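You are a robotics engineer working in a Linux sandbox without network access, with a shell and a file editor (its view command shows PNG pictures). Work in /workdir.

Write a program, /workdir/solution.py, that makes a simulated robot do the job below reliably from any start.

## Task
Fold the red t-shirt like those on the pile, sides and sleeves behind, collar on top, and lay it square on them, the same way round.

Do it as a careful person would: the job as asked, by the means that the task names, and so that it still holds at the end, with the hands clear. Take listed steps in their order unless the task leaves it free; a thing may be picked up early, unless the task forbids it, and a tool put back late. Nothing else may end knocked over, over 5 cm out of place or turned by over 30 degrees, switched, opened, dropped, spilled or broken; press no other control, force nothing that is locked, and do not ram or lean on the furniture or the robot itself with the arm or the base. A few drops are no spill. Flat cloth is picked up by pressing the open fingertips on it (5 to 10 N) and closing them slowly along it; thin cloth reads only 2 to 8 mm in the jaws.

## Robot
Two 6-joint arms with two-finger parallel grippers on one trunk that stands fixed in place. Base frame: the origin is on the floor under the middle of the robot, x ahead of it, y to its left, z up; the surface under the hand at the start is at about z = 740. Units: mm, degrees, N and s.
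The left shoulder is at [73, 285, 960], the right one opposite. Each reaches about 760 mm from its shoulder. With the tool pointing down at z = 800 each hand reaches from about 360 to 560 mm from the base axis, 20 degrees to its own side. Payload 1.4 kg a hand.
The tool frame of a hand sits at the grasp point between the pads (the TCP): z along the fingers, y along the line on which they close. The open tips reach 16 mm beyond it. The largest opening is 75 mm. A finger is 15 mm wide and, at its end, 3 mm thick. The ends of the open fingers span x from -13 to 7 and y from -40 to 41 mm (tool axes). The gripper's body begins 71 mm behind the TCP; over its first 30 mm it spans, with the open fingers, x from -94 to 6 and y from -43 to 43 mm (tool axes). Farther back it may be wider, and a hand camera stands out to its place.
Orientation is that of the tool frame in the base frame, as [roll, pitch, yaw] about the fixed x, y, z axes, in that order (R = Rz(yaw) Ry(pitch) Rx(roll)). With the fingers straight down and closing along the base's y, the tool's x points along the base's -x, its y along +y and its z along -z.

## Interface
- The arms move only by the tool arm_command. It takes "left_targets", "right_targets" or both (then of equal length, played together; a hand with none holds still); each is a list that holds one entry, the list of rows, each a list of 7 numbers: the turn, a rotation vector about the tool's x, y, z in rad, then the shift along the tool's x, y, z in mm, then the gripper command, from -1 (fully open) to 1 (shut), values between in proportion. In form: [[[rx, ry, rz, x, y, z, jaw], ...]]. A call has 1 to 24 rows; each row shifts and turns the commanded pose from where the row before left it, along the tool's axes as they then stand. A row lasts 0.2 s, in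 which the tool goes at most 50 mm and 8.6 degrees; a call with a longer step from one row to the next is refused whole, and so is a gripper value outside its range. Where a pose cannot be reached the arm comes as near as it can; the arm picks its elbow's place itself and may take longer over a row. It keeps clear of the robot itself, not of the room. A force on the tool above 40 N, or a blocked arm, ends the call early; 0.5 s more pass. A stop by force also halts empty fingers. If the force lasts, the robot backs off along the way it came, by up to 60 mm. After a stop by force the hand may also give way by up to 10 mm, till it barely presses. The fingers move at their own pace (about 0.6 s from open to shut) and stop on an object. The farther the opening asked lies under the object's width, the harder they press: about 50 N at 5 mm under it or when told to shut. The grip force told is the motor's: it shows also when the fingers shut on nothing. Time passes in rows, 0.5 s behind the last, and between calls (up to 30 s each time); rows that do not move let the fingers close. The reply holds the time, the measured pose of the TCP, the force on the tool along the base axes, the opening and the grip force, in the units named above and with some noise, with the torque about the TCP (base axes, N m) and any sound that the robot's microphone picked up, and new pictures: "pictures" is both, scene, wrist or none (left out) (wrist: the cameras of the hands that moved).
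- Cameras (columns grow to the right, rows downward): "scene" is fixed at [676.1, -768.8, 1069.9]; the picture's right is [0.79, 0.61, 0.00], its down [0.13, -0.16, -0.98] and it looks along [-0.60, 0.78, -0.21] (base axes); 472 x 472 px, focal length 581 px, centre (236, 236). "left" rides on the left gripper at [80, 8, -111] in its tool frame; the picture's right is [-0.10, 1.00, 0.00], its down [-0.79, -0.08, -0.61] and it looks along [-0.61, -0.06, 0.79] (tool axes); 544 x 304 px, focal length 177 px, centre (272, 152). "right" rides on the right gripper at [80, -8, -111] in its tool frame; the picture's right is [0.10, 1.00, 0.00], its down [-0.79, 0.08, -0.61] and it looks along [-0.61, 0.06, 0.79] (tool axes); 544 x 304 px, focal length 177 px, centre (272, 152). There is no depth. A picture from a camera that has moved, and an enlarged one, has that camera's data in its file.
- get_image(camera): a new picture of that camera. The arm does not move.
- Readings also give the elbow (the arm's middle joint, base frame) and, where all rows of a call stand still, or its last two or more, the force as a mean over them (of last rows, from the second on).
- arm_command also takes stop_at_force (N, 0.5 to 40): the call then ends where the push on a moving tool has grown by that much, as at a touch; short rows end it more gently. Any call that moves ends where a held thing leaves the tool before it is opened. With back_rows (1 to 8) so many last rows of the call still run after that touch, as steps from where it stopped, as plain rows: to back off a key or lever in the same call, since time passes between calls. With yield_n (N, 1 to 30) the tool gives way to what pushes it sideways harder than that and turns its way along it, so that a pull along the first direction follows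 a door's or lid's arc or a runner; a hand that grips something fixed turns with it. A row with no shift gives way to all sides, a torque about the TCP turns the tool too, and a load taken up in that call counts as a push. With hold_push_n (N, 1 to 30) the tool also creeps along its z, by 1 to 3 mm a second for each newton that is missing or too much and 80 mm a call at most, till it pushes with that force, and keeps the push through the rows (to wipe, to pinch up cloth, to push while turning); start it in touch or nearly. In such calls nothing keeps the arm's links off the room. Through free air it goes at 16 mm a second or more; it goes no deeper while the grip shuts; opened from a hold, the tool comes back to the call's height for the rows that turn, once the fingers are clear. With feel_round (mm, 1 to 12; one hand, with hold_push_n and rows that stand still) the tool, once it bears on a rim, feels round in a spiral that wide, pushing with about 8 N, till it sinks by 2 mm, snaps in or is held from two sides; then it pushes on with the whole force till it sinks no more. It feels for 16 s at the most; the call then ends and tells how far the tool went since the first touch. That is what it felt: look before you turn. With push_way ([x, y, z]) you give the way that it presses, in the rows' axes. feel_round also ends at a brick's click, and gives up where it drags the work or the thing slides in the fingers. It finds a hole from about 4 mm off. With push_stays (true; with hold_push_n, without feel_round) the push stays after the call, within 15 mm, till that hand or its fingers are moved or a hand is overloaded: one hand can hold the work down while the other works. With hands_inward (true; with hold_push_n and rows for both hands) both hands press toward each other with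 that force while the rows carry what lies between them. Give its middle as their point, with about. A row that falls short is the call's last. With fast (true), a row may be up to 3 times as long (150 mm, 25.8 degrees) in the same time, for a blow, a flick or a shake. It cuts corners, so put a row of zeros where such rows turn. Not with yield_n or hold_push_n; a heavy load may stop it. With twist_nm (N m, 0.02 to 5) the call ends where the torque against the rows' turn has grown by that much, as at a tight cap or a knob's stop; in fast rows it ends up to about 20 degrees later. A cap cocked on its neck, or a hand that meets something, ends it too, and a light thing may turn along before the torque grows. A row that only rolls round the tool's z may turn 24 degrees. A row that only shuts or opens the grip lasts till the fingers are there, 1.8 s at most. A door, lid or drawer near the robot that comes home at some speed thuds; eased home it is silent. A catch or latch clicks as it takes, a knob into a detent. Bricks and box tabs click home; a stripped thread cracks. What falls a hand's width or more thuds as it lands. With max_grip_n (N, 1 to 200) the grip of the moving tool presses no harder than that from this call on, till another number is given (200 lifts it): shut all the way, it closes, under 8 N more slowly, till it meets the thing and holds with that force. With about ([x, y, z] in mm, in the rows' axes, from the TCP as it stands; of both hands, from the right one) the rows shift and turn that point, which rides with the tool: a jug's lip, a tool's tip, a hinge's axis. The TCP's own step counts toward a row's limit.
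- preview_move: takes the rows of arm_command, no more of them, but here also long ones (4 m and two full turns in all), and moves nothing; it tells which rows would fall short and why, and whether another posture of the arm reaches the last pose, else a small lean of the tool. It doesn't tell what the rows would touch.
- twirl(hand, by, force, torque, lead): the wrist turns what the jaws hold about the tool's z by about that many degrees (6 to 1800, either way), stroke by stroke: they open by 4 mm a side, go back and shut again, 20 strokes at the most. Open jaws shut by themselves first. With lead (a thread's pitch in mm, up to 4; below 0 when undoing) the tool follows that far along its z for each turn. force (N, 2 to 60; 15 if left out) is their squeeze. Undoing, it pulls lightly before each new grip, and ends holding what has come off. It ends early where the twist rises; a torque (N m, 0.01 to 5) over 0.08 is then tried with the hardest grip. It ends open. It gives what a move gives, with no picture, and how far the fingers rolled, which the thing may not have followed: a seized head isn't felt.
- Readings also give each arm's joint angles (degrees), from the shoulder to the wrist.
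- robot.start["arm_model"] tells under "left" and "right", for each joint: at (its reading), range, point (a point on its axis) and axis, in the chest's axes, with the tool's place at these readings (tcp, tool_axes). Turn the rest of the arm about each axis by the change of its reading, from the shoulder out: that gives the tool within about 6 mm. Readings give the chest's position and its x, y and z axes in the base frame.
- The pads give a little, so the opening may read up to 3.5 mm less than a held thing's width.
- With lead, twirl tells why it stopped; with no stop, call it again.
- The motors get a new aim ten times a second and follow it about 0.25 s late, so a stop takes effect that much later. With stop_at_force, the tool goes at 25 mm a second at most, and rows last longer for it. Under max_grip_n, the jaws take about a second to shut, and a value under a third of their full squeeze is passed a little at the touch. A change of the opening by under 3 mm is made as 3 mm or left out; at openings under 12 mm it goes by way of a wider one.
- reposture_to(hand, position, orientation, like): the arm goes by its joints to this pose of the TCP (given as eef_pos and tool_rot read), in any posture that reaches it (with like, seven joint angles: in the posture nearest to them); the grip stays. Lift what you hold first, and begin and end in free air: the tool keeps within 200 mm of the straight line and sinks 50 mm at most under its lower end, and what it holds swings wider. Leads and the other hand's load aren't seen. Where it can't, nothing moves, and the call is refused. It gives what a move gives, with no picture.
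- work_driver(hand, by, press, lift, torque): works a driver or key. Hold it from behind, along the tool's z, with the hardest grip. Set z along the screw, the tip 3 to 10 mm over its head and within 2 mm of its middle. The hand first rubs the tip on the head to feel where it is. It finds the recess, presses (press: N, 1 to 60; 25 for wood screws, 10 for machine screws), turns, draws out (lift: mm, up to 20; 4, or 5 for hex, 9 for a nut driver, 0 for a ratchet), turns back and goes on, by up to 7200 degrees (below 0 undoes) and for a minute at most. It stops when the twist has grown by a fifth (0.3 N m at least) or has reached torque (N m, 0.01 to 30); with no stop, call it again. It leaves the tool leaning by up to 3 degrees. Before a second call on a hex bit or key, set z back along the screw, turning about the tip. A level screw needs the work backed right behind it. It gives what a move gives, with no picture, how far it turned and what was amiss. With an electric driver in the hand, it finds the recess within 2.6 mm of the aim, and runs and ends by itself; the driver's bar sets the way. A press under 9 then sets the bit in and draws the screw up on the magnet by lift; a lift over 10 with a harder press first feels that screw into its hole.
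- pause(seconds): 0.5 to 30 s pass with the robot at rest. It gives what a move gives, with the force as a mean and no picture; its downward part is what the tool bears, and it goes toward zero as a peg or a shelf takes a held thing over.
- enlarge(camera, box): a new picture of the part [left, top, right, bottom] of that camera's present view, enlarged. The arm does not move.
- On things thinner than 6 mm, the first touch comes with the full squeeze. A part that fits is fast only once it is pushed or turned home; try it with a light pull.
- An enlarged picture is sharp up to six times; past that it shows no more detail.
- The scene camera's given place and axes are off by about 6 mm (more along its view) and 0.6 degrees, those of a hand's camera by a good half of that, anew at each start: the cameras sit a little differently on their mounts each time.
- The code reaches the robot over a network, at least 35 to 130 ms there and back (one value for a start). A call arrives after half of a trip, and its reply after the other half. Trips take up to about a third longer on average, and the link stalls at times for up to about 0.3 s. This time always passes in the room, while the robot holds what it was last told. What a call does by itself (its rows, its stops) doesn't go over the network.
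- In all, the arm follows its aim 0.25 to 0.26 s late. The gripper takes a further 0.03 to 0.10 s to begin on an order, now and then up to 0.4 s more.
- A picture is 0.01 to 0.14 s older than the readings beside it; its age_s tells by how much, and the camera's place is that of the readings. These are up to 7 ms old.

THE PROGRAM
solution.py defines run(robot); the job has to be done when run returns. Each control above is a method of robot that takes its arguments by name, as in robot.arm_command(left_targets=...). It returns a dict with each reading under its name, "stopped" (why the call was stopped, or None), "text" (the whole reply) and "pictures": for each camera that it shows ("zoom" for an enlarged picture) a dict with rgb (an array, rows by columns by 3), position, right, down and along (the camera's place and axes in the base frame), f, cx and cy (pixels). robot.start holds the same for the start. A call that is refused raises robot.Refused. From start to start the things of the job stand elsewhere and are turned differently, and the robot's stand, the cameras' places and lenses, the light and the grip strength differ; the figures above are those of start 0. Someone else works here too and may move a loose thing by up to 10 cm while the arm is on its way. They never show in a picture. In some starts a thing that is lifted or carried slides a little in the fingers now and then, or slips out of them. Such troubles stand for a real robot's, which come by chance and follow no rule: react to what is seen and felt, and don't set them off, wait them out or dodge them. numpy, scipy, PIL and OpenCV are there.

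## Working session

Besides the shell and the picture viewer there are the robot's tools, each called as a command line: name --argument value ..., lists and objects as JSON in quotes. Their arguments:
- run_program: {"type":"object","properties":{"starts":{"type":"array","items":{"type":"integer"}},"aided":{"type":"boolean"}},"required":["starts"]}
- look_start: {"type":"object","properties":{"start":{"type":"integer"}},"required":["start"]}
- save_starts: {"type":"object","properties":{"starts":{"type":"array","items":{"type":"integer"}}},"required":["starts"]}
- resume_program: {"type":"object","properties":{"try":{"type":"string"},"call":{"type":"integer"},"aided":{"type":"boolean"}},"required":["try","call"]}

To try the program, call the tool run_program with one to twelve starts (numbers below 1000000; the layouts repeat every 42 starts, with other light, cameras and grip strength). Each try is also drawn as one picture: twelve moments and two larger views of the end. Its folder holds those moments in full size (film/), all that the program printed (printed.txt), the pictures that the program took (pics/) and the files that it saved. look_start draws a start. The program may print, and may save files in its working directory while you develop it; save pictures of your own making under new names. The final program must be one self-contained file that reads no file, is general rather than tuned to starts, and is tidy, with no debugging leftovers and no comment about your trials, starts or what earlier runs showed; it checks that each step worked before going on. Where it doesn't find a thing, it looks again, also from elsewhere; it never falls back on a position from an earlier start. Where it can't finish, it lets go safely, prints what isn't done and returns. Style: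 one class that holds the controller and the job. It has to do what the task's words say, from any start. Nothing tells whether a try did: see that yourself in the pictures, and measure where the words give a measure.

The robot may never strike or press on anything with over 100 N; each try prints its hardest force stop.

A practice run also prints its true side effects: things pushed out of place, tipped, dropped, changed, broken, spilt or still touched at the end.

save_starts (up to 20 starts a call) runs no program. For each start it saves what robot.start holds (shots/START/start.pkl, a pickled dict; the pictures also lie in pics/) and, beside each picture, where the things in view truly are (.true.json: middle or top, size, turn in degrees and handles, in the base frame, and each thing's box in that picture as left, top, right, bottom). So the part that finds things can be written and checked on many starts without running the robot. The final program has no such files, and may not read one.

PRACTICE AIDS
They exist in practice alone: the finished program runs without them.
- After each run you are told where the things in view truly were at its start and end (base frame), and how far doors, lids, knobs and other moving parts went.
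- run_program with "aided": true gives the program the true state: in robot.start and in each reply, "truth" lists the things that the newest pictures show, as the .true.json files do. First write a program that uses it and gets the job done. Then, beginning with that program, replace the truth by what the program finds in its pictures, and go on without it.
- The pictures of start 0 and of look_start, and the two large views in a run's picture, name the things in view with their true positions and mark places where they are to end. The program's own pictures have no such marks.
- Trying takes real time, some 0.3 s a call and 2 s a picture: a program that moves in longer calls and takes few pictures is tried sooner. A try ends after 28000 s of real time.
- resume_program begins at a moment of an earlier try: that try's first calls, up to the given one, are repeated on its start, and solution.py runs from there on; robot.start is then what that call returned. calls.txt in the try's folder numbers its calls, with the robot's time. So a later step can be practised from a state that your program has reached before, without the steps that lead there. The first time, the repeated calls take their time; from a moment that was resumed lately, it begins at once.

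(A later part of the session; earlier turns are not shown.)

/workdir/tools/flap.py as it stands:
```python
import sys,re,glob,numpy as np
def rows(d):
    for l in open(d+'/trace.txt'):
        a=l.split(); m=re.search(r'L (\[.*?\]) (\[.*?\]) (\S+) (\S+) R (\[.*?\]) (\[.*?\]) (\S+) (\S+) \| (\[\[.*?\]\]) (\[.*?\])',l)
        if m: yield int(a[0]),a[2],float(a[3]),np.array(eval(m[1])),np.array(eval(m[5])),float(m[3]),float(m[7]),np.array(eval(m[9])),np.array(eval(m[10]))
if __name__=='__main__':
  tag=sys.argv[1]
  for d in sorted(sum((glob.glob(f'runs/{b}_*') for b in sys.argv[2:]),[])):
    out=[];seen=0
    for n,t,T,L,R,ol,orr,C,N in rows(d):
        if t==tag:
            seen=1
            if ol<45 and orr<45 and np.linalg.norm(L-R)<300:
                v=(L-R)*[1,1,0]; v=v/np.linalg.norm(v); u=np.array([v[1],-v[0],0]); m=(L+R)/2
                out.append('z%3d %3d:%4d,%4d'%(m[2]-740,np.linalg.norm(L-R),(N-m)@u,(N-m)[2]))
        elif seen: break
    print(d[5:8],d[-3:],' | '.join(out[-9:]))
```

```bash
cd /workdir; for d in runs/018_*; do echo "== ${d: -3} $(head -1 $d/log.txt | cut -c6-)"; grep -E "WRONG|caught|flat neck|collar|sleeve edge|Setback|Error" $d/log.txt | cut -c1-150 | sed -E 's/^[0-9]+ //' | tr '\n' ';'; echo; done; python3 tools/flap.py shake 018 | cut -c1-8,60-; python3 tools/ch.py 6 0.55 $(for d in runs/018_*; do ls $d/*_flat.pkl | tail -1; done) $(for d in runs/018_*; do ls $d/*_strip.pkl 2>/dev/null| head -1; done)
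```

```text
== 145  (1, 0, 80, 92, 'E', 20, (62, 0, 62), 50, 25)
hang caught [ 24.   3. -15.] span 404;flat neck [0, 7] 17.3 misfit 1.00 [[414, 149, 4], [406, -158, 11], [85, -218, 5], [104, 235, 12], [1, 6, 2]];flat collar 0.15;sleeve edge 109.0 [109, -38, 25];sleeve edge 111.0 [111, 33, 30];
== 146  (2, 1, 86, 92, 'E', 12, (62, 0, 62), 30, 50)
hang caught [ 22.   9. -10.] span 400;flat neck [-7, 9] 16.9 misfit 1.13 [[412, 163, 2], [415, -156, 5], [103, -220, 7], [110, 219, 6], [4, -5, 2]];flat collar 0.17;sleeve edge 136.0 [100, -19, 21];sleeve edge 153.0 [105, 24, 29];
== 147  (3, 1, 80, 95, 'E', 20, (62, 8, 68), 50, 0)
hang caught [21.  5. -7.] span 398;flat neck [-4, 3] 17.0 misfit 0.81 [[421, 162, 5], [410, -156, 9], [94, -212, 16], [83, 235, 1], [-3, 2, 2]];flat collar 0.16;sleeve edge 140.0 [111, -29, 24];sleeve edge 148.0 [109, 20, 28];    raise Setback(reply["stopped"].split(";")[0]);core.Setback: stopped in row 9 (left hand): the arm was blocked (arm near the other arm);
== 148  (1, 1, 86, 95, 'E', 28, (62, 8, 72), 50, 25)
hang caught [19.  2. -8.] span 400;flat neck [-1, 2] 17.7 misfit 1.40 [[402, 178, 4], [410, -146, 9], [96, -200, 3], [94, 212, 1], [-1, 6, 5]];flat collar 0.75;flat neck [-30, 5] 18.9 misfit 0.97 [[416, 155, 2], [407, -162, 2], [109, -211, 1], [98, 202, 1], [0, 1, 2]];flat collar 0.18;sleeve edge 130.0 [121, -29, 26];sleeve edge 145.0 [108, 38, 25];    raise Setback("the fingers catch no cloth");core.Setback: the fingers catch no cloth;
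== 149  (2, 0, 80, 92, 'E', 12, (62, -8, 60), 60, 0)
hang caught [ 27.   3. -21.] span 395;flat neck [-10, 1] 17.6 misfit 0.81 [[420, 157, 2], [414, -151, 10], [78, -225, 14], [82, 198, 1], [1, 2, 2]];flat collar 0.18;sleeve edge 108.0 [108, -36, 28];sleeve edge 111.0 [103, 49, 29];
== 150  (3, 1, 80, 92, 'E', 20, (66, -4, 66), 30, 50)
hang caught [ 22.   4. -18.] span 400;flat neck [31, 10] 14.2 misfit 2.00 [[384, 156, 2], [386, -152, 13], [78, -209, 11], [55, 200, 1], [11, -16, 2]];flat collar 0.49;flat neck [15, 4] 14.0 misfit 1.79 [[375, 161, 2], [376, -152, 10], [89, -207, 2], [43, 225, 5], [19, -7, 2]];flat collar 0.49;sleeve edge 121.0 [85, -18, 24];sleeve edge 124.0 [65, 29, 30];
== 151  (1, 1, 80, 95, 'E', 12, (66, 4, 56), 50, 25)
hang caught [ 23.  -1. -19.] span 402;flat neck [-4, 1] 16.1 misfit 0.95 [[416, 147, 2], [406, -141, 6], [102, -207, 3], [115, 220, 5], [1, 2, 2]];flat collar 0.17;sleeve edge 126.0 [110, -27, 24];sleeve edge 126.0 [111, 36, 30];
== 152  (2, 0, 86, 95, 'E', 20, (62, 0, 62), 60, 0)
hang caught [ 19.  -0. -30.] span 403;flat neck [-10, 1] 16.5 misfit 1.13 [[420, 152, 2], [393, -154, 2], [95, -210, 1], [87, 242, 5], [0, 3, 2]];flat collar 0.17;sleeve edge 106.0 [104, -38, 25];sleeve edge 108.0 [109, 38, 29];
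== 153  (3, 1, 86, 92, 'E', 5, (62, 0, 50), 40, 25)
hang caught [19. -0. -0.] span 398;flat neck [30, 24] 10.5 misfit 1.96 [[378, 168, 11], [395, -149, 8], [68, -230, 3], [51, 209, 1], [-2, -21, 2]];flat collar 0.16;flat neck [13, 6] 13.1 misfit 2.10 [[377, 166, 2], [376, -150, 7], [62, -197, 4], [52, 211, 1], [9, 9, 2]];flat collar 0.21;sleeve edge 132.0 [90, -39, 27];sleeve edge 152.0 [67, 30, 28];
== 154  (1, 1, 80, 95, 'Z', 0, 0, 0, 0)
hang caught [ 22.   3. -40.] span 397;flat neck [-3, 4] 16.9 misfit 0.69 [[420, 150, 4], [411, -158, 13], [92, -206, 9], [101, 196, 1], [0, -1, 2]];flat collar 0.16;sleeve edge 122.0 [112, -35, 26];sleeve edge 141.0 [126, 37, 30];
== 155  (2, 1, 86, 92, 'Z', 0, 0, 0, 0)
hang caught [ 25.   6. -22.] span 402;flat neck [34, 41] 8.5 misfit 2.24 [[352, 174, 2], [396, -142, 10], [90, -229, 10], [50, 174, 1], [-3, -38, 2]];flat collar 0.50;flat neck [-14, -35] 2.8 misfit 3.07 [[-8, 44, 31], [106, 38, 161], [54, 39, 409], [1, -69, 89], [82, -81, 322]];flat collar 1.13;    raise Setback("the fingers catch no cloth");core.Setback: the fingers catch no cloth;
== 156  (3, 0, 80, 95, 'Z', 0, 0, 0, 0)
hang caught [20.  0. -8.] span 396;flat neck [0, 1] 17.3 misfit 0.88 [[419, 166, 2], [409, -152, 5], [99, -191, 7], [93, 196, 1], [0, 4, 2]];flat collar 0.20;sleeve edge 112.0 [120, -55, 28];sleeve edge 104.0 [110, 56, 29];
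018 145  -37, -42 | z376 270: -33, -40 | z 68 261: -41, -36 | z 18 269: -49, -12 | z 17 276: -56, -15 | z 82 283: -31, -80
018 146  -24, -56 | z378 270: -19, -57 | z 68 263: -36, -46 | z 19 271: -46, -17 | z 17 273: -56, -15 | z 83 279: -34, -81
018 147  -41, -43 | z376 267: -39, -42 | z 65 266: -48, -32 | z 22 267: -53, -18 | z 18 274: -71, -16 | z 84 275: -50, -82
018 148  -33, -45 | z376 270: -36, -40 | z 68 265: -40, -40 | z 19 267: -50, -12 | z 18 271: -57, -12 | z 83 274: -36, -78
018 149  -43, -45 | z374 270: -33, -46 | z 70 262: -34, -49 | z 16 272: -49, -13 | z 16 271: -59, -14 | z 81 274: -36, -79
018 150  -27, -53 | z377 271: -23, -49 | z 61 267: -33, -45 | z 24 269: -25, -22 | z 23 271: -28, -21 | z 86 273:  -4, -84
018 151  -30, -57 | z377 270: -36, -46 | z 67 267: -36, -43 | z 18 267: -52, -16 | z 17 270: -61, -15 | z 83 271: -37, -81
018 152  -41, -44 | z379 270: -34, -42 | z 64 269: -40, -35 | z 19 268: -52, -17 | z 18 269: -61, -16 | z 83 270: -38, -81
018 153  -28, -57 | z378 269: -34, -50 | z 62 270: -32, -44 | z 23 269: -37, -21 | z 23 271: -40, -21 | z 86 273: -18, -84
018 154  -31, -48 | z377 271: -25, -47 | z 68 267: -38, -33 | z 19 269: -45, -16 | z 18 270: -61, -16 | z 84 275: -36, -82
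018 155  -22, -53 | z378 268: -21, -52 | z 66 267: -31, -45 | z 19 271: -27, -17 | z 19 271: -31, -17 | z 84 274:  -5, -82
018 156  -34, -54 | z378 268: -31, -48 | z 62 266: -39, -41 | z 23 271: -46, -20 | z 22 273: -65, -20 | z 86 275: -44, -84
```

View /workdir/view/m.jpg

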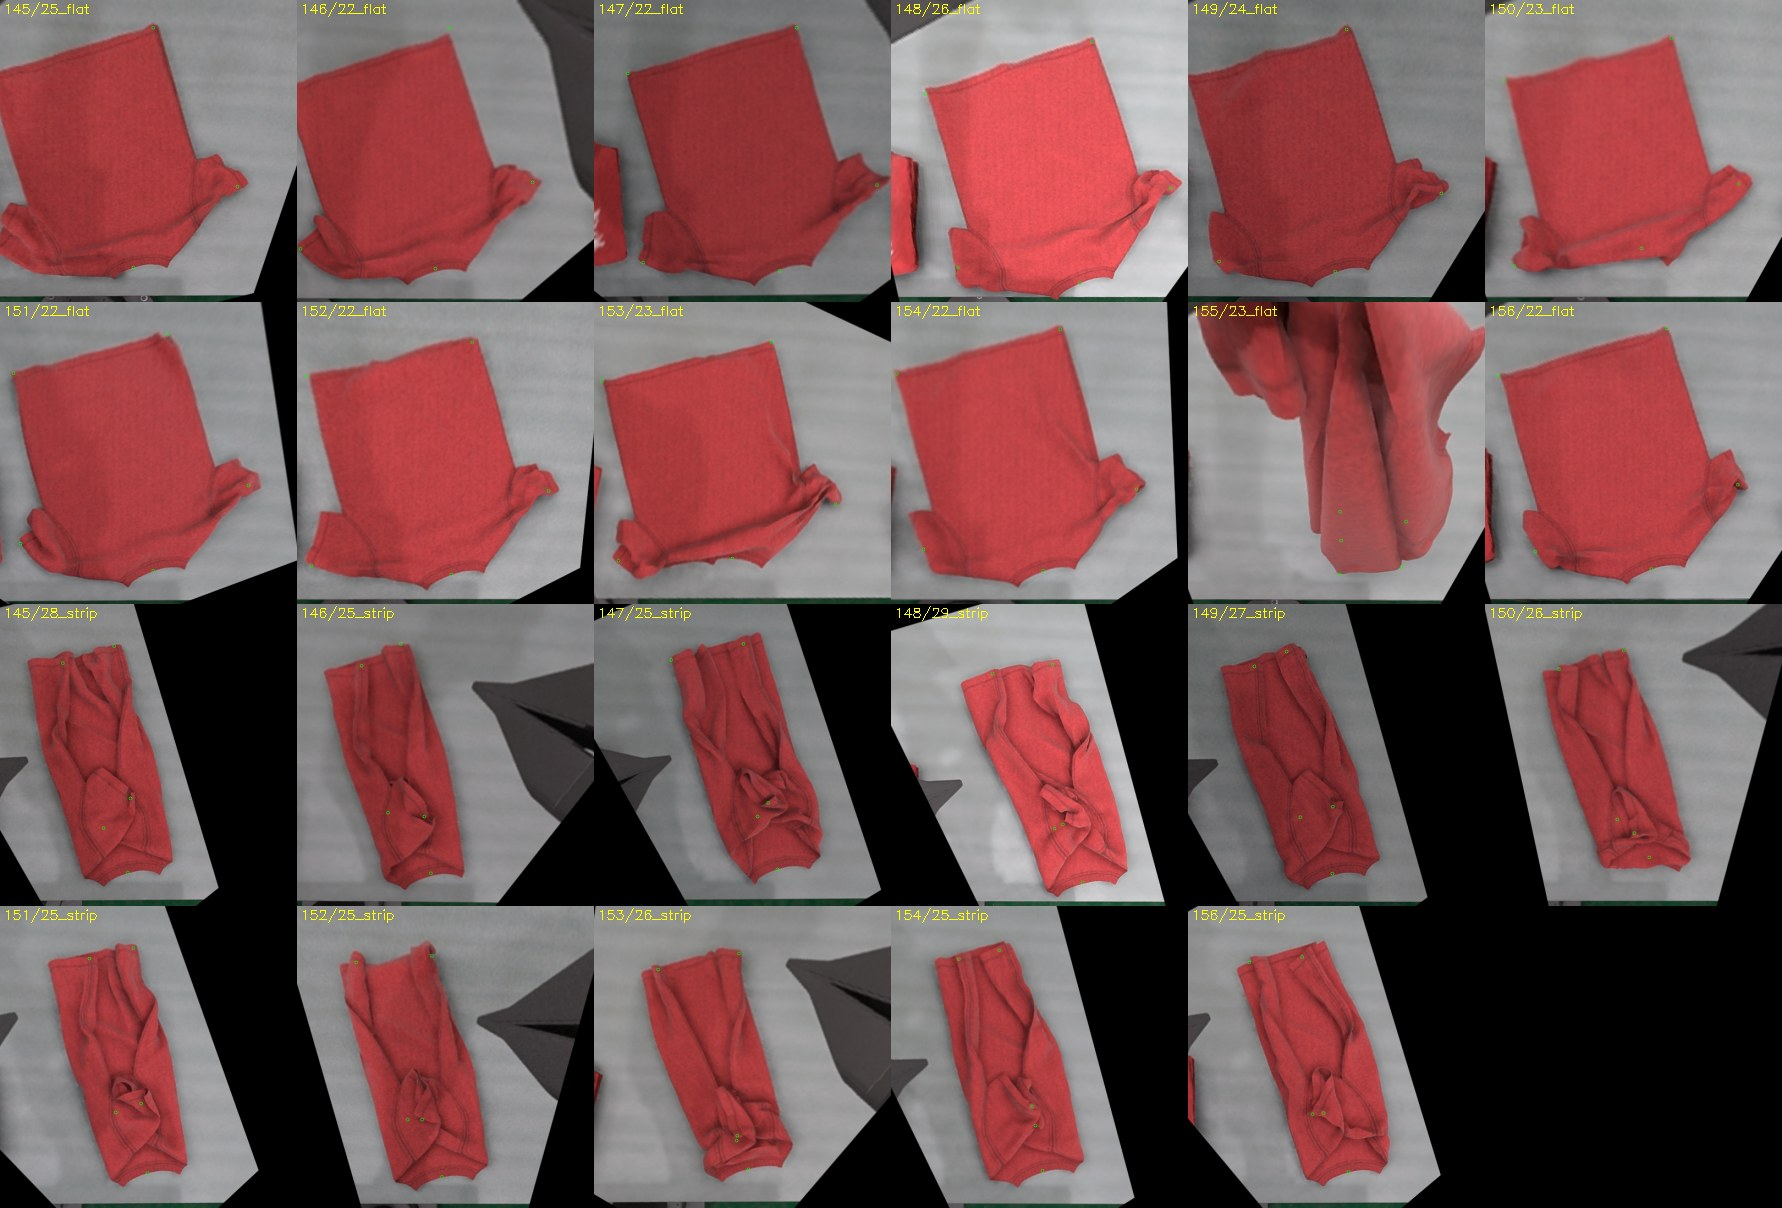

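```bash
cd /workdir; ls; ls dev tools; wc -l dev/core.py dev/lab.py dev/exp18.py; ls runs | tail -14
```

```text
dev
pics
runs
shots
solution.py
start0
tools
view
dev:
__pycache__
base.py
core.py
core15.py
core16.py
core17.py
core18.py
dry.py
exp13.py
exp14.py
exp15.py
exp16.py
exp17.py
exp18.py
fake.py
lab.py
lab16.py
lab17.py

tools:
c122.py
cal.py
cal2.py
cal3.py
cal4.py
cal5.py
calviews.py
camchk.py
ch.py
chk.py
col.py
edge.py
edges.py
f.py
flap.py
hang.py
hang2.py
m.py
mm.py
mont.py
ov.py
sh.py
t1.py
t2.py
tip.py
tips.py
tips2.py
tips3.py
v.py
wb.py
  992 dev/core.py
   77 dev/lab.py
   89 dev/exp18.py
 1158 total
017_start143
017_start144
018_start145
018_start146
018_start147
018_start148
018_start149
018_start150
018_start151
018_start152
018_start153
018_start154
018_start155
018_start156
```

```bash
cd /workdir; sed -n 1,420p dev/core.py
```

```text
"""Fold the red t-shirt from the basket and lay it on the pile of folded ones."""
from collections import namedtuple
from contextlib import suppress
from itertools import product

import cv2
import numpy as np
from scipy.ndimage import map_coordinates
from scipy.optimize import least_squares, minimize
from scipy.spatial.transform import Rotation, Slerp

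UP = np.array([0.0, 0.0, 1.0])
SIDE = {"left": 1.0, "right": -1.0}

# The arm: links (mm), the bend built into the forearm and the joints' ranges (degrees).
UPPER_ARM, FOREARM, WRIST, HAND, BEND = 264.0, 252.3, 74.0, np.array([44.0, 0.0, 166.4]), 13.76
LOW = np.array([-148.0, -88, 2, -88, 2, -118])
HIGH = np.array([173.0, 118, 175, 88, 178, 118])
FINGER = 16.0
WIDEST = 75.0
REST = np.array([-15.0, 0, 105, 70, 90, 0])
# Postures that show the table in front of the robot from many sides.
SURVEY = {
    "left": [[-21, -6, 123, 79, 43, 99], [45, 22, 55, 74, 84, 107], [34, -3, 89, 51, 66, 86],
             [36, 6, 125, 2, 59, -91], [25, 39, 61, 72, 92, -32], [77, 11, 114, 76, 134, -100]],
    "right": [[-39, -3, 138, 67, 45, 101], [-30, -5, 136, 27, 41, 108], [20, 11, 123, 11, 53, 105],
              [44, 37, 49, 71, 85, 99], [55, 34, 73, 79, 131, -2], [20, -23, 149, 10, 50, -102]],
}
# Spread of an arm's errors: joint zeros, camera shift, camera turn, shift of the whole arm.
ERROR_SPREAD = np.repeat([0.6, 2.5, 3.5, 0.35, 4.0], 3)

# The table and what stands on it. Charts of it have 1 mm pixels, columns along x, rows along y.
TABLE, PILE_TOP, RIM = 740.0, 779.0, 820.0
CHART_ORIGIN, CHART_SIZE = np.array([100.0, -1060.0]), (700, 1340)
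BASKET_HALF, PILE_HALF = np.array([148.0, 113.0]), np.array([114.5, 94.5])
# The flat shirt, measured from the middle of its neck: u toward the hem, v to the left.
TOP_EDGE = ([0, 25, 51, 132, 238], [0, -3, -13, 33, 92])
LENGTH, BODY_HALF = 410.0, 154.0
# The strip that is left once the sides are folded in: its half width, and where the hands take it.
STRIP_HALF, GRIP_ACROSS, GRIP_FROM, GRIP_TO = 88.0, 58.0, 14.0, 68.0
SLEEVE_SHIFT, SLEEVE_STROKE, HEM = -8.0, 55.0, False

Place = namedtuple("Place", "middle angle")
BASKET_ZONE = Place(np.array([420.0, -310.0, RIM]), 0.0)
ASIDE = Place(np.array([325.0, -840.0, RIM]), -65.0)
HANG = np.array([465.0, -200.0, 1380.0])
View = namedtuple("View", "rgb eye axes focal centre free")


class Setback(Exception):
    """A step did not work out."""


class FaceUp(Setback):
    """The shirt has come to lie on its back."""


def vec(*values):
    return np.array(values, float)


def unit(v):
    return np.asarray(v, float) / max(np.linalg.norm(v), 1e-9)


def turn(axis, degrees):
    return Rotation.from_rotvec(unit(axis) * np.radians(degrees)).as_matrix()


def heading(degrees):
    a = np.radians(degrees)
    return np.stack([np.cos(a), np.sin(a), 0 * a], -1)


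def angle_of(v):
    return np.degrees(np.arctan2(v[1], v[0]))


def level(point, z):
    return vec(point[0], point[1], z)


def tool(yaw, lean):
    """Tool axes with the fingers down, leaning toward the heading yaw and closing across it."""
    return turn(UP, yaw) @ turn([0, 1, 0], 180 - lean)


def foot(hand):
    return vec(60, 300 * SIDE[hand], 960)


def bearing(hand, point):
    return angle_of(point - foot(hand))


def forward(hand, q):
    """Place and axes of the tool for one set of joint angles or for an array of sets."""
    q, s = np.asarray(q, float), -SIDE[hand]
    out, pitch = heading(s * q[..., 0]), q[..., 1:4].sum(-1)
    place = foot(hand) + 20 * out
    for length, slope in ((UPPER_ARM, q[..., 1]), (FOREARM, q[..., 1] + q[..., 2] - BEND), (WRIST, pitch)):
        slope = np.radians(slope)[..., None]
        place = place + length * (out * np.sin(slope) + UP * np.cos(slope))
    arm = Rotation.from_euler("ZY", np.stack([s * q[..., 0], pitch], -1), degrees=True)
    wrist = Rotation.from_euler("XZ", np.stack([s * (q[..., 4] - 90), s * q[..., 5]], -1), degrees=True)
    axes = (arm * wrist).as_matrix()
    return place + axes @ HAND, axes


def inverse(hand, place, axes):
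    """Joint angles for a tool pose; out of reach, the arm is stretched toward it."""
    s, w = -SIDE[hand], place - axes @ HAND - foot(hand)
    yaw = angle_of(w)
    out = heading(yaw)
    pitch = (np.degrees(np.arctan2(axes[:, 2] @ out, axes[2, 2])) + 60) % 360 - 60
    m = tool(yaw, 180 - pitch).T @ axes
    u, v = w @ out - 20 - WRIST * np.sin(np.radians(pitch)), w[2] - WRIST * np.cos(np.radians(pitch))
    elbow = np.arccos(np.clip((u * u + v * v - UPPER_ARM ** 2 - FOREARM ** 2) / (2 * UPPER_ARM * FOREARM), -1, 1))
    lift = np.degrees(np.arctan2(u, v) - np.arctan2(FOREARM * np.sin(elbow), UPPER_ARM + FOREARM * np.cos(elbow)))
    elbow = np.degrees(elbow) + BEND
    return vec(s * yaw, lift, elbow, pitch - lift - elbow, 90 + s * np.degrees(np.arctan2(-m[1, 2], m[2, 2])),
               s * np.degrees(np.arctan2(-m[0, 1], m[0, 0])))


def comfortable(q, height):
    """Whether no joint is near its limit, nor the elbow stretched; only the table is worth a long reach."""
    return min((q - LOW).min(), (HIGH - q).min()) >= 3 and q[2] - BEND >= np.interp(height, [800, 1000], [15, 36])


def drift(hand, error):
    """Shift of an arm with these errors; its readings agree with the room in front of its foot."""
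    q = vec(20, 15, 115, 50, 90, 20)
    return error[12:] + forward(hand, q)[0] - forward(hand, q + error[:6])[0]


def corrected(view, hand, q, error):
    """The view with the camera where it truly is on an arm with these errors."""
    (p0, a0), (p1, a1) = forward(hand, q), forward(hand, q + error[:6])
    mount = Rotation.from_rotvec(np.radians(error[9:12])).as_matrix()
    return view._replace(eye=p1 + drift(hand, error) + a1 @ (a0.T @ (view.eye - p0) + error[6:9]),
                         axes=view.axes @ a0 @ mount.T @ a1.T)


def project(view, points):
    d = (points - view.eye) @ view.axes.T
    return view.centre + view.focal * d[..., :2] / np.maximum(d[..., 2:], 1e-3)


def rays(view, pixels):
    d = (np.asarray(pixels, float) - view.centre) / view.focal
    return np.concatenate([d, np.ones_like(d[..., :1])], -1) @ view.axes


def finger_clearance(u, v, opening=0.0):
    """How far a direction (in pixels from a hand camera's centre) lies clear of the gripper."""
    return np.minimum(70 - v, np.maximum(-34 - v, 0.85 * (abs(u) - 0.65 * (v + 34 + opening))))


def chart(view, z):
    """The picture spread out on the level z, and where it shows that level."""
    x, y = np.meshgrid(*(o + np.arange(n, dtype=np.float32) for o, n in zip(CHART_ORIGIN, CHART_SIZE)))
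    uv = project(view, np.stack([x, y, np.full_like(x, z)], -1)).astype(np.float32) - 0.5
    uv = np.clip(uv, -9, 9999)
    return cv2.remap(view.rgb, uv, None, cv2.INTER_LINEAR), cv2.remap(view.free, uv, None, cv2.INTER_NEAREST) > 0


def white_balance(rgb):
    """Gains that take the colour cast out of a camera's picture of the grey table."""
    light = rgb.min(2)
    grey = np.median(rgb[light >= np.percentile(light, 60)], 0)
    return grey.min() / grey


def redness(rgb):
    r, g, b = np.moveaxis(rgb.astype(np.float32), -1, 0)
    return (r - g - 2 * np.maximum(g - b, 0)) / (r + g + 20)


def is_red(rgb):
    return redness(rgb) > 0.2


def outlines(mask, least):
    """Outlines of the patches of a mask that cover at least so many pixels, the largest first."""
    found = cv2.findContours(mask.astype(np.uint8), cv2.RETR_EXTERNAL, cv2.CHAIN_APPROX_NONE)[0]
    return sorted((c[:, 0] for c in found if cv2.contourArea(c) >= least), key=cv2.contourArea, reverse=True)


def filled(outline, shape):
    return cv2.drawContours(np.zeros(shape[:2], np.uint8), [outline], 0, 1, -1) > 0


def disc(size):
    return cv2.getStructuringElement(cv2.MORPH_ELLIPSE, (size, size))


def closed(mask, size):
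    return cv2.morphologyEx(mask.astype(np.uint8), cv2.MORPH_CLOSE, disc(size)) > 0


def middle_of(mask):
    return np.argwhere(mask).mean(0)[::-1] + CHART_ORIGIN


def whiteness(rgb, patch):
    """How white the largest light spot inside a red patch is, from 0 to 1."""
    white = np.clip(1.15 - redness(rgb) / 0.3, 0, 1) * cv2.erode(patch.astype(np.uint8), disc(7))
    spots = outlines(white > 0.5, 0)
    return white * cv2.dilate(filled(spots[0], rgb.shape).astype(np.uint8), disc(15)) if spots else 0 * white


def printed_patch(rgb):
    """The red patch of a chart that encloses the most print, and that print."""
    patches = [filled(o, rgb.shape) for o in outlines(closed(is_red(rgb), 31), 15000)]
    prints = [whiteness(rgb, patch) for patch in patches]
    best = max(zip(patches, prints), key=lambda pair: (pair[1] > 0.5).sum(), default=None)
    return best if best and (best[1] > 0.5).sum() > 2000 else None


def match_print(pattern, white):
    """The affine map that lays the pattern on the print in a chart, or None."""
    warp = np.float32(np.c_[np.eye(2), middle_of(white > 0.5) - CHART_ORIGIN - (len(pattern) - 1) / 2])
    try:
        for blur in (4, 2):
            score, warp = cv2.findTransformECC(cv2.GaussianBlur(pattern, (0, 0), blur),
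                                               cv2.GaussianBlur(white, (0, 0), blur), warp, cv2.MOTION_AFFINE)
    except cv2.error:
        return None
    return warp if score > 0.88 else None


def fit_rim(views, near):
    """Place of the basket whose rim, a thin light line, is best seen around a point, or None."""
    total, count = 0.0, 1e-3
    for view in views:
        rgb, seen = chart(view, RIM)
        light = cv2.GaussianBlur(rgb.min(2).astype(np.float32), (0, 0), 1.2)
        light = np.log(np.maximum(light, 0.5 * np.percentile(light[seen], 80)))
        ridge = cv2.morphologyEx(light, cv2.MORPH_TOPHAT, np.ones((13, 13), np.uint8))
        total, count = total + np.minimum(ridge, 0.15) * (seen & ~is_red(rgb)), count + seen
    ridge = np.float32(total / count)
    along = np.linspace(-0.85, 0.85, 12)
    rim = np.concatenate([np.c_[along, s + 0 * along][:, ::k] for s in (-1, 1) for k in (-1, 1)]) * BASKET_HALF

    def support(image, poses):
        u, v = heading(poses[:, 2:])[..., :2], heading(poses[:, 2:] + 90)[..., :2]
        points = poses[:, None, :2] + rim[:, :1] * u + rim[:, 1:] * v - CHART_ORIGIN
        values = map_coordinates(image, [points[..., 1], points[..., 0]], order=1)
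        return np.sqrt(values.reshape(len(poses), 4, -1).mean(2) + 1e-3).mean(1) ** 2

    steps = np.arange(-120, 121, 5.0)
    poses = np.stack(np.meshgrid(near.middle[0] + steps, near.middle[1] + steps, near.angle + np.arange(-45, 46, 3)), -1).reshape(-1, 3)
    best = poses[np.argmax(support(cv2.GaussianBlur(ridge, (0, 0), 3), poses))]
    fit = minimize(lambda x: -support(ridge, x[None])[0], best, method="Nelder-Mead",
                   options={"initial_simplex": best + np.r_[np.zeros((1, 3)), np.diag([3, 3, 1.5])]})
    return Place(level(fit.x, RIM), fit.x[2]) if -fit.fun > 0.05 else None


def lowest_ray(view, near=None):
    """The steepest ray to the hanging shirt: near the vertical through a ray, or else under its lowest broad lobe."""
    found = [outline for outline in outlines(is_red(view.rgb), 1000) if rays(view, outline)[:, 2].max() > 0]
    if not found:
        return None

    def directions(mask):
        d = rays(view, np.argwhere(mask)[:, ::-1] + 0.5)
        return d / np.linalg.norm(d, axis=1, keepdims=True)

    shirt, width = filled(found[0], view.rgb.shape), 0.05
    if near is None:
        depth = cv2.distanceTransform(np.uint8(shirt), cv2.DIST_L2, 5)
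        near, width = min(directions(depth >= min(12, depth.max())), key=lambda d: d[2]), 0.07
    shirt = directions(shirt)
    shirt = shirt[abs(shirt @ unit(np.cross(near, UP))) < width]
    return unit(shirt[shirt[:, 2] < shirt[:, 2].min() + 0.01].mean(0)) if len(shirt) else None


def spot(place, u, v, z):
    """The point u along a place's heading and v to the left of it, at the height z."""
    return level(place.middle + u * heading(place.angle) + v * heading(place.angle + 90), z)


def sample(image, place, u, v):
    """A chart's values at points given along and across a place's heading."""
    along, across = heading(place.angle), heading(place.angle + 90)
    x, y = (place.middle[i] - CHART_ORIGIN[i] + u * along[i] + v * across[i] for i in (0, 1))
    return map_coordinates(np.float32(image), np.broadcast_arrays(y, x), order=1)


def shirt_patch(view, pile):
    """The patch of the chart that the shirt covers beside the pile, and whether its print shows."""
    rgb, seen = chart(view, TABLE + 4)
    corners = np.array([spot(pile, i * (PILE_HALF[0] + 4), j * (PILE_HALF[1] + 4), pile.middle[2] + 6)
                        for i in (-1, 1) for j in (-1, 1)])
    cast = view.eye + (corners - view.eye) * (view.eye[2] - TABLE - 4) / (view.eye[2] - corners[0, 2])
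    hidden = filled(cv2.convexHull(np.int32(np.r_[corners, cast][:, :2] - CHART_ORIGIN)), rgb.shape)
    red = cv2.morphologyEx(np.uint8(is_red(rgb) & seen & ~hidden), cv2.MORPH_OPEN, disc(5))
    found = outlines(red, 8000)
    if not found:
        return None, False
    patch = filled(found[0], rgb.shape)
    return patch, (whiteness(rgb, patch) > 0.5).sum() > 1000


def top_edge(right, left):
    """Points of the shirt's top edge, so far to the right and left, with the way into the cloth."""
    v = np.r_[np.arange(-right, left + 1, 8.0), np.arange(-56, 57, 8.0)]
    return np.c_[np.interp(abs(v), *TOP_EDGE), v, 1.1 + 0 * v, 0 * v]


def body_outline():
    """Points round the flat shirt without its sleeves, with the way into the cloth."""
    seams = [(u, side * BODY_HALF, 0, -side) for u in np.arange(210.0, 380, 12) for side in (-1, 1)]
    return np.r_[top_edge(125, 125), seams, [(LENGTH + 8, v, -1, 0) for v in np.arange(-120.0, 121, 20)]]


def fit_edge(patch, edge, near, reach=70.0, swing=24):
    """Place of the neck, heading for the hem, at which these edge points fit the patch best, and the misfit."""
    inside = np.uint8(patch)
    distance = cv2.distanceTransform(1 - inside, cv2.DIST_L2, 5) - cv2.distanceTransform(inside, cv2.DIST_L2, 5)

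    def misfit(poses):
        along, across = heading(poses[:, 2:])[..., :2], heading(poses[:, 2:] + 90)[..., :2]
        total = 0
        for depth in (-6, 0, 6):
            u, v = (edge[:, :2] + depth * edge[:, 2:]).T[..., None]
            points = poses[:, None, :2] - CHART_ORIGIN + u * along + v * across
            total += np.log1p(((map_coordinates(distance, points.T[::-1], order=1, mode="nearest") + depth) / 3) ** 2)
        return total.mean(0) / 3

    border = outlines(patch, 0)[0][::3] + CHART_ORIGIN
    border = np.r_[border[np.linalg.norm(border - near.middle[:2], axis=1) < reach], [near.middle[:2]]]
    poses = np.array([(x, y, near.angle + a) for x, y in border for a in range(-swing, swing + 1, 3)])
    best = poses[np.argmin(misfit(poses))]
    fit = minimize(lambda x: misfit(x[None])[0], best, method="Nelder-Mead",
                   options={"initial_simplex": best + np.r_[np.zeros((1, 3)), np.diag([2, 2, 2])]})
    return Place(level(fit.x, TABLE), fit.x[2]), fit.fun


def sleeve_spot(patch, neck, side):
    """Where to pinch the sleeve on this side, so far along and out from the neck; None if it is not spread out."""
    u, v = np.arange(20.0, 250), np.arange(BODY_HALF - 20, 280)
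    covered = sample(patch, neck, u[:, None], side * v) > 0.5
    wide = np.flatnonzero(covered.sum(0) > 28)
    if not len(wide) or v[wide[-1]] < BODY_HALF + 25:
        return None
    out = min(wide[-1] - 24, 194 - int(v[0]))
    return u[covered[:, out + 10:out + 20].any(1)].mean(), v[out]


def side_edges(patch, neck, u):
    """How far the shirt reaches to the right and to the left of its middle line, so far from the neck."""
    v = np.arange(-300.0, 301)
    covered = sample(patch, neck, np.asarray(u, float)[:, None], v) > 0.5
    return -np.where(covered, v, 0).min(1), np.where(covered, v, 0).max(1)


def crossing(eyes, directions):
    """The point nearest to all rays."""
    across = [np.eye(3) - np.outer(d, d) for d in directions]
    return np.linalg.lstsq(sum(across), sum(a @ e for a, e in zip(across, eyes)), rcond=None)[0]


def area(middle, half_x, half_y, z):
    return region(Place(middle, 0), (-half_x, half_x), (-half_y, half_y), z)


def region(place, along, across, z):
    """A grid of points over a rectangle that is given along and across a place's heading."""
    return np.array([spot(place, u, v, z) for u in np.linspace(*along, 5) for v in np.linspace(*across, 7)])


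class ShirtFolder:
    """Drives both arms in the room's true frame and does the job with them."""

    def __init__(self, robot):
        self.robot = robot
        self.state = dict(robot.start)
        self.error = {hand: np.zeros(15) for hand in SIDE}
        self.jaw = {hand: min(self.state[hand + "_opening"], WIDEST) for hand in SIDE}
        self.mount, self.gains, self.grips = {}, {}, {}
        self.pile = None
        for hand in SIDE:
            picture, (place, axes) = robot.start["pictures"][hand], self.read_pose(hand)
            self.mount[hand] = (axes.T @ (picture["position"] - place),
                                np.array([picture[k] for k in ("right", "down", "along")]) @ axes)
            self.gains[hand] = white_balance(picture["rgb"])

    # ---- Moving ----

    def call(self, name, **arguments):
        reply = getattr(self.robot, name)(**arguments)
        self.state.update(reply)
        return reply

    def read_pose(self, hand):
        axes = Rotation.from_euler("xyz", self.state[hand + "_tool_rot"], degrees=True).as_matrix()
        return vec(*self.state[hand + "_eef_pos"]), axes

    def joints(self, hand):
        return inverse(hand, *self.read_pose(hand))

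    def pose(self, hand, q=None):
        """True place and axes of the fingertips, now or at these joint readings."""
        place, axes = forward(hand, (self.joints(hand) if q is None else q) + self.error[hand][:6])
        return place + drift(hand, self.error[hand]) + FINGER * axes[..., 2], axes

    def solve(self, hand, tip, axes):
        """Joint readings that put the fingertips there, leaning the tool as far as the reach asks."""
        tip, hinge = tip - drift(hand, self.error[hand]), heading(bearing(hand, tip) - 90)
        for height, lean in product((tip[2], TABLE), sorted(range(-60, 91), key=abs)):
            leant = turn(hinge, lean) @ axes
            for _ in range(4):
                q = inverse(hand, tip - FINGER * leant[:, 2], leant) - self.error[hand][:6]
                if abs(q[5]) < HIGH[5] - 4:
                    break
                leant = leant @ turn(UP, SIDE[hand] * (q[5] - np.sign(q[5]) * (HIGH[5] - 6)))
            if comfortable(q, height):
                return q
        raise Setback(f"the {hand} hand cannot reach {tip.round()}")
```

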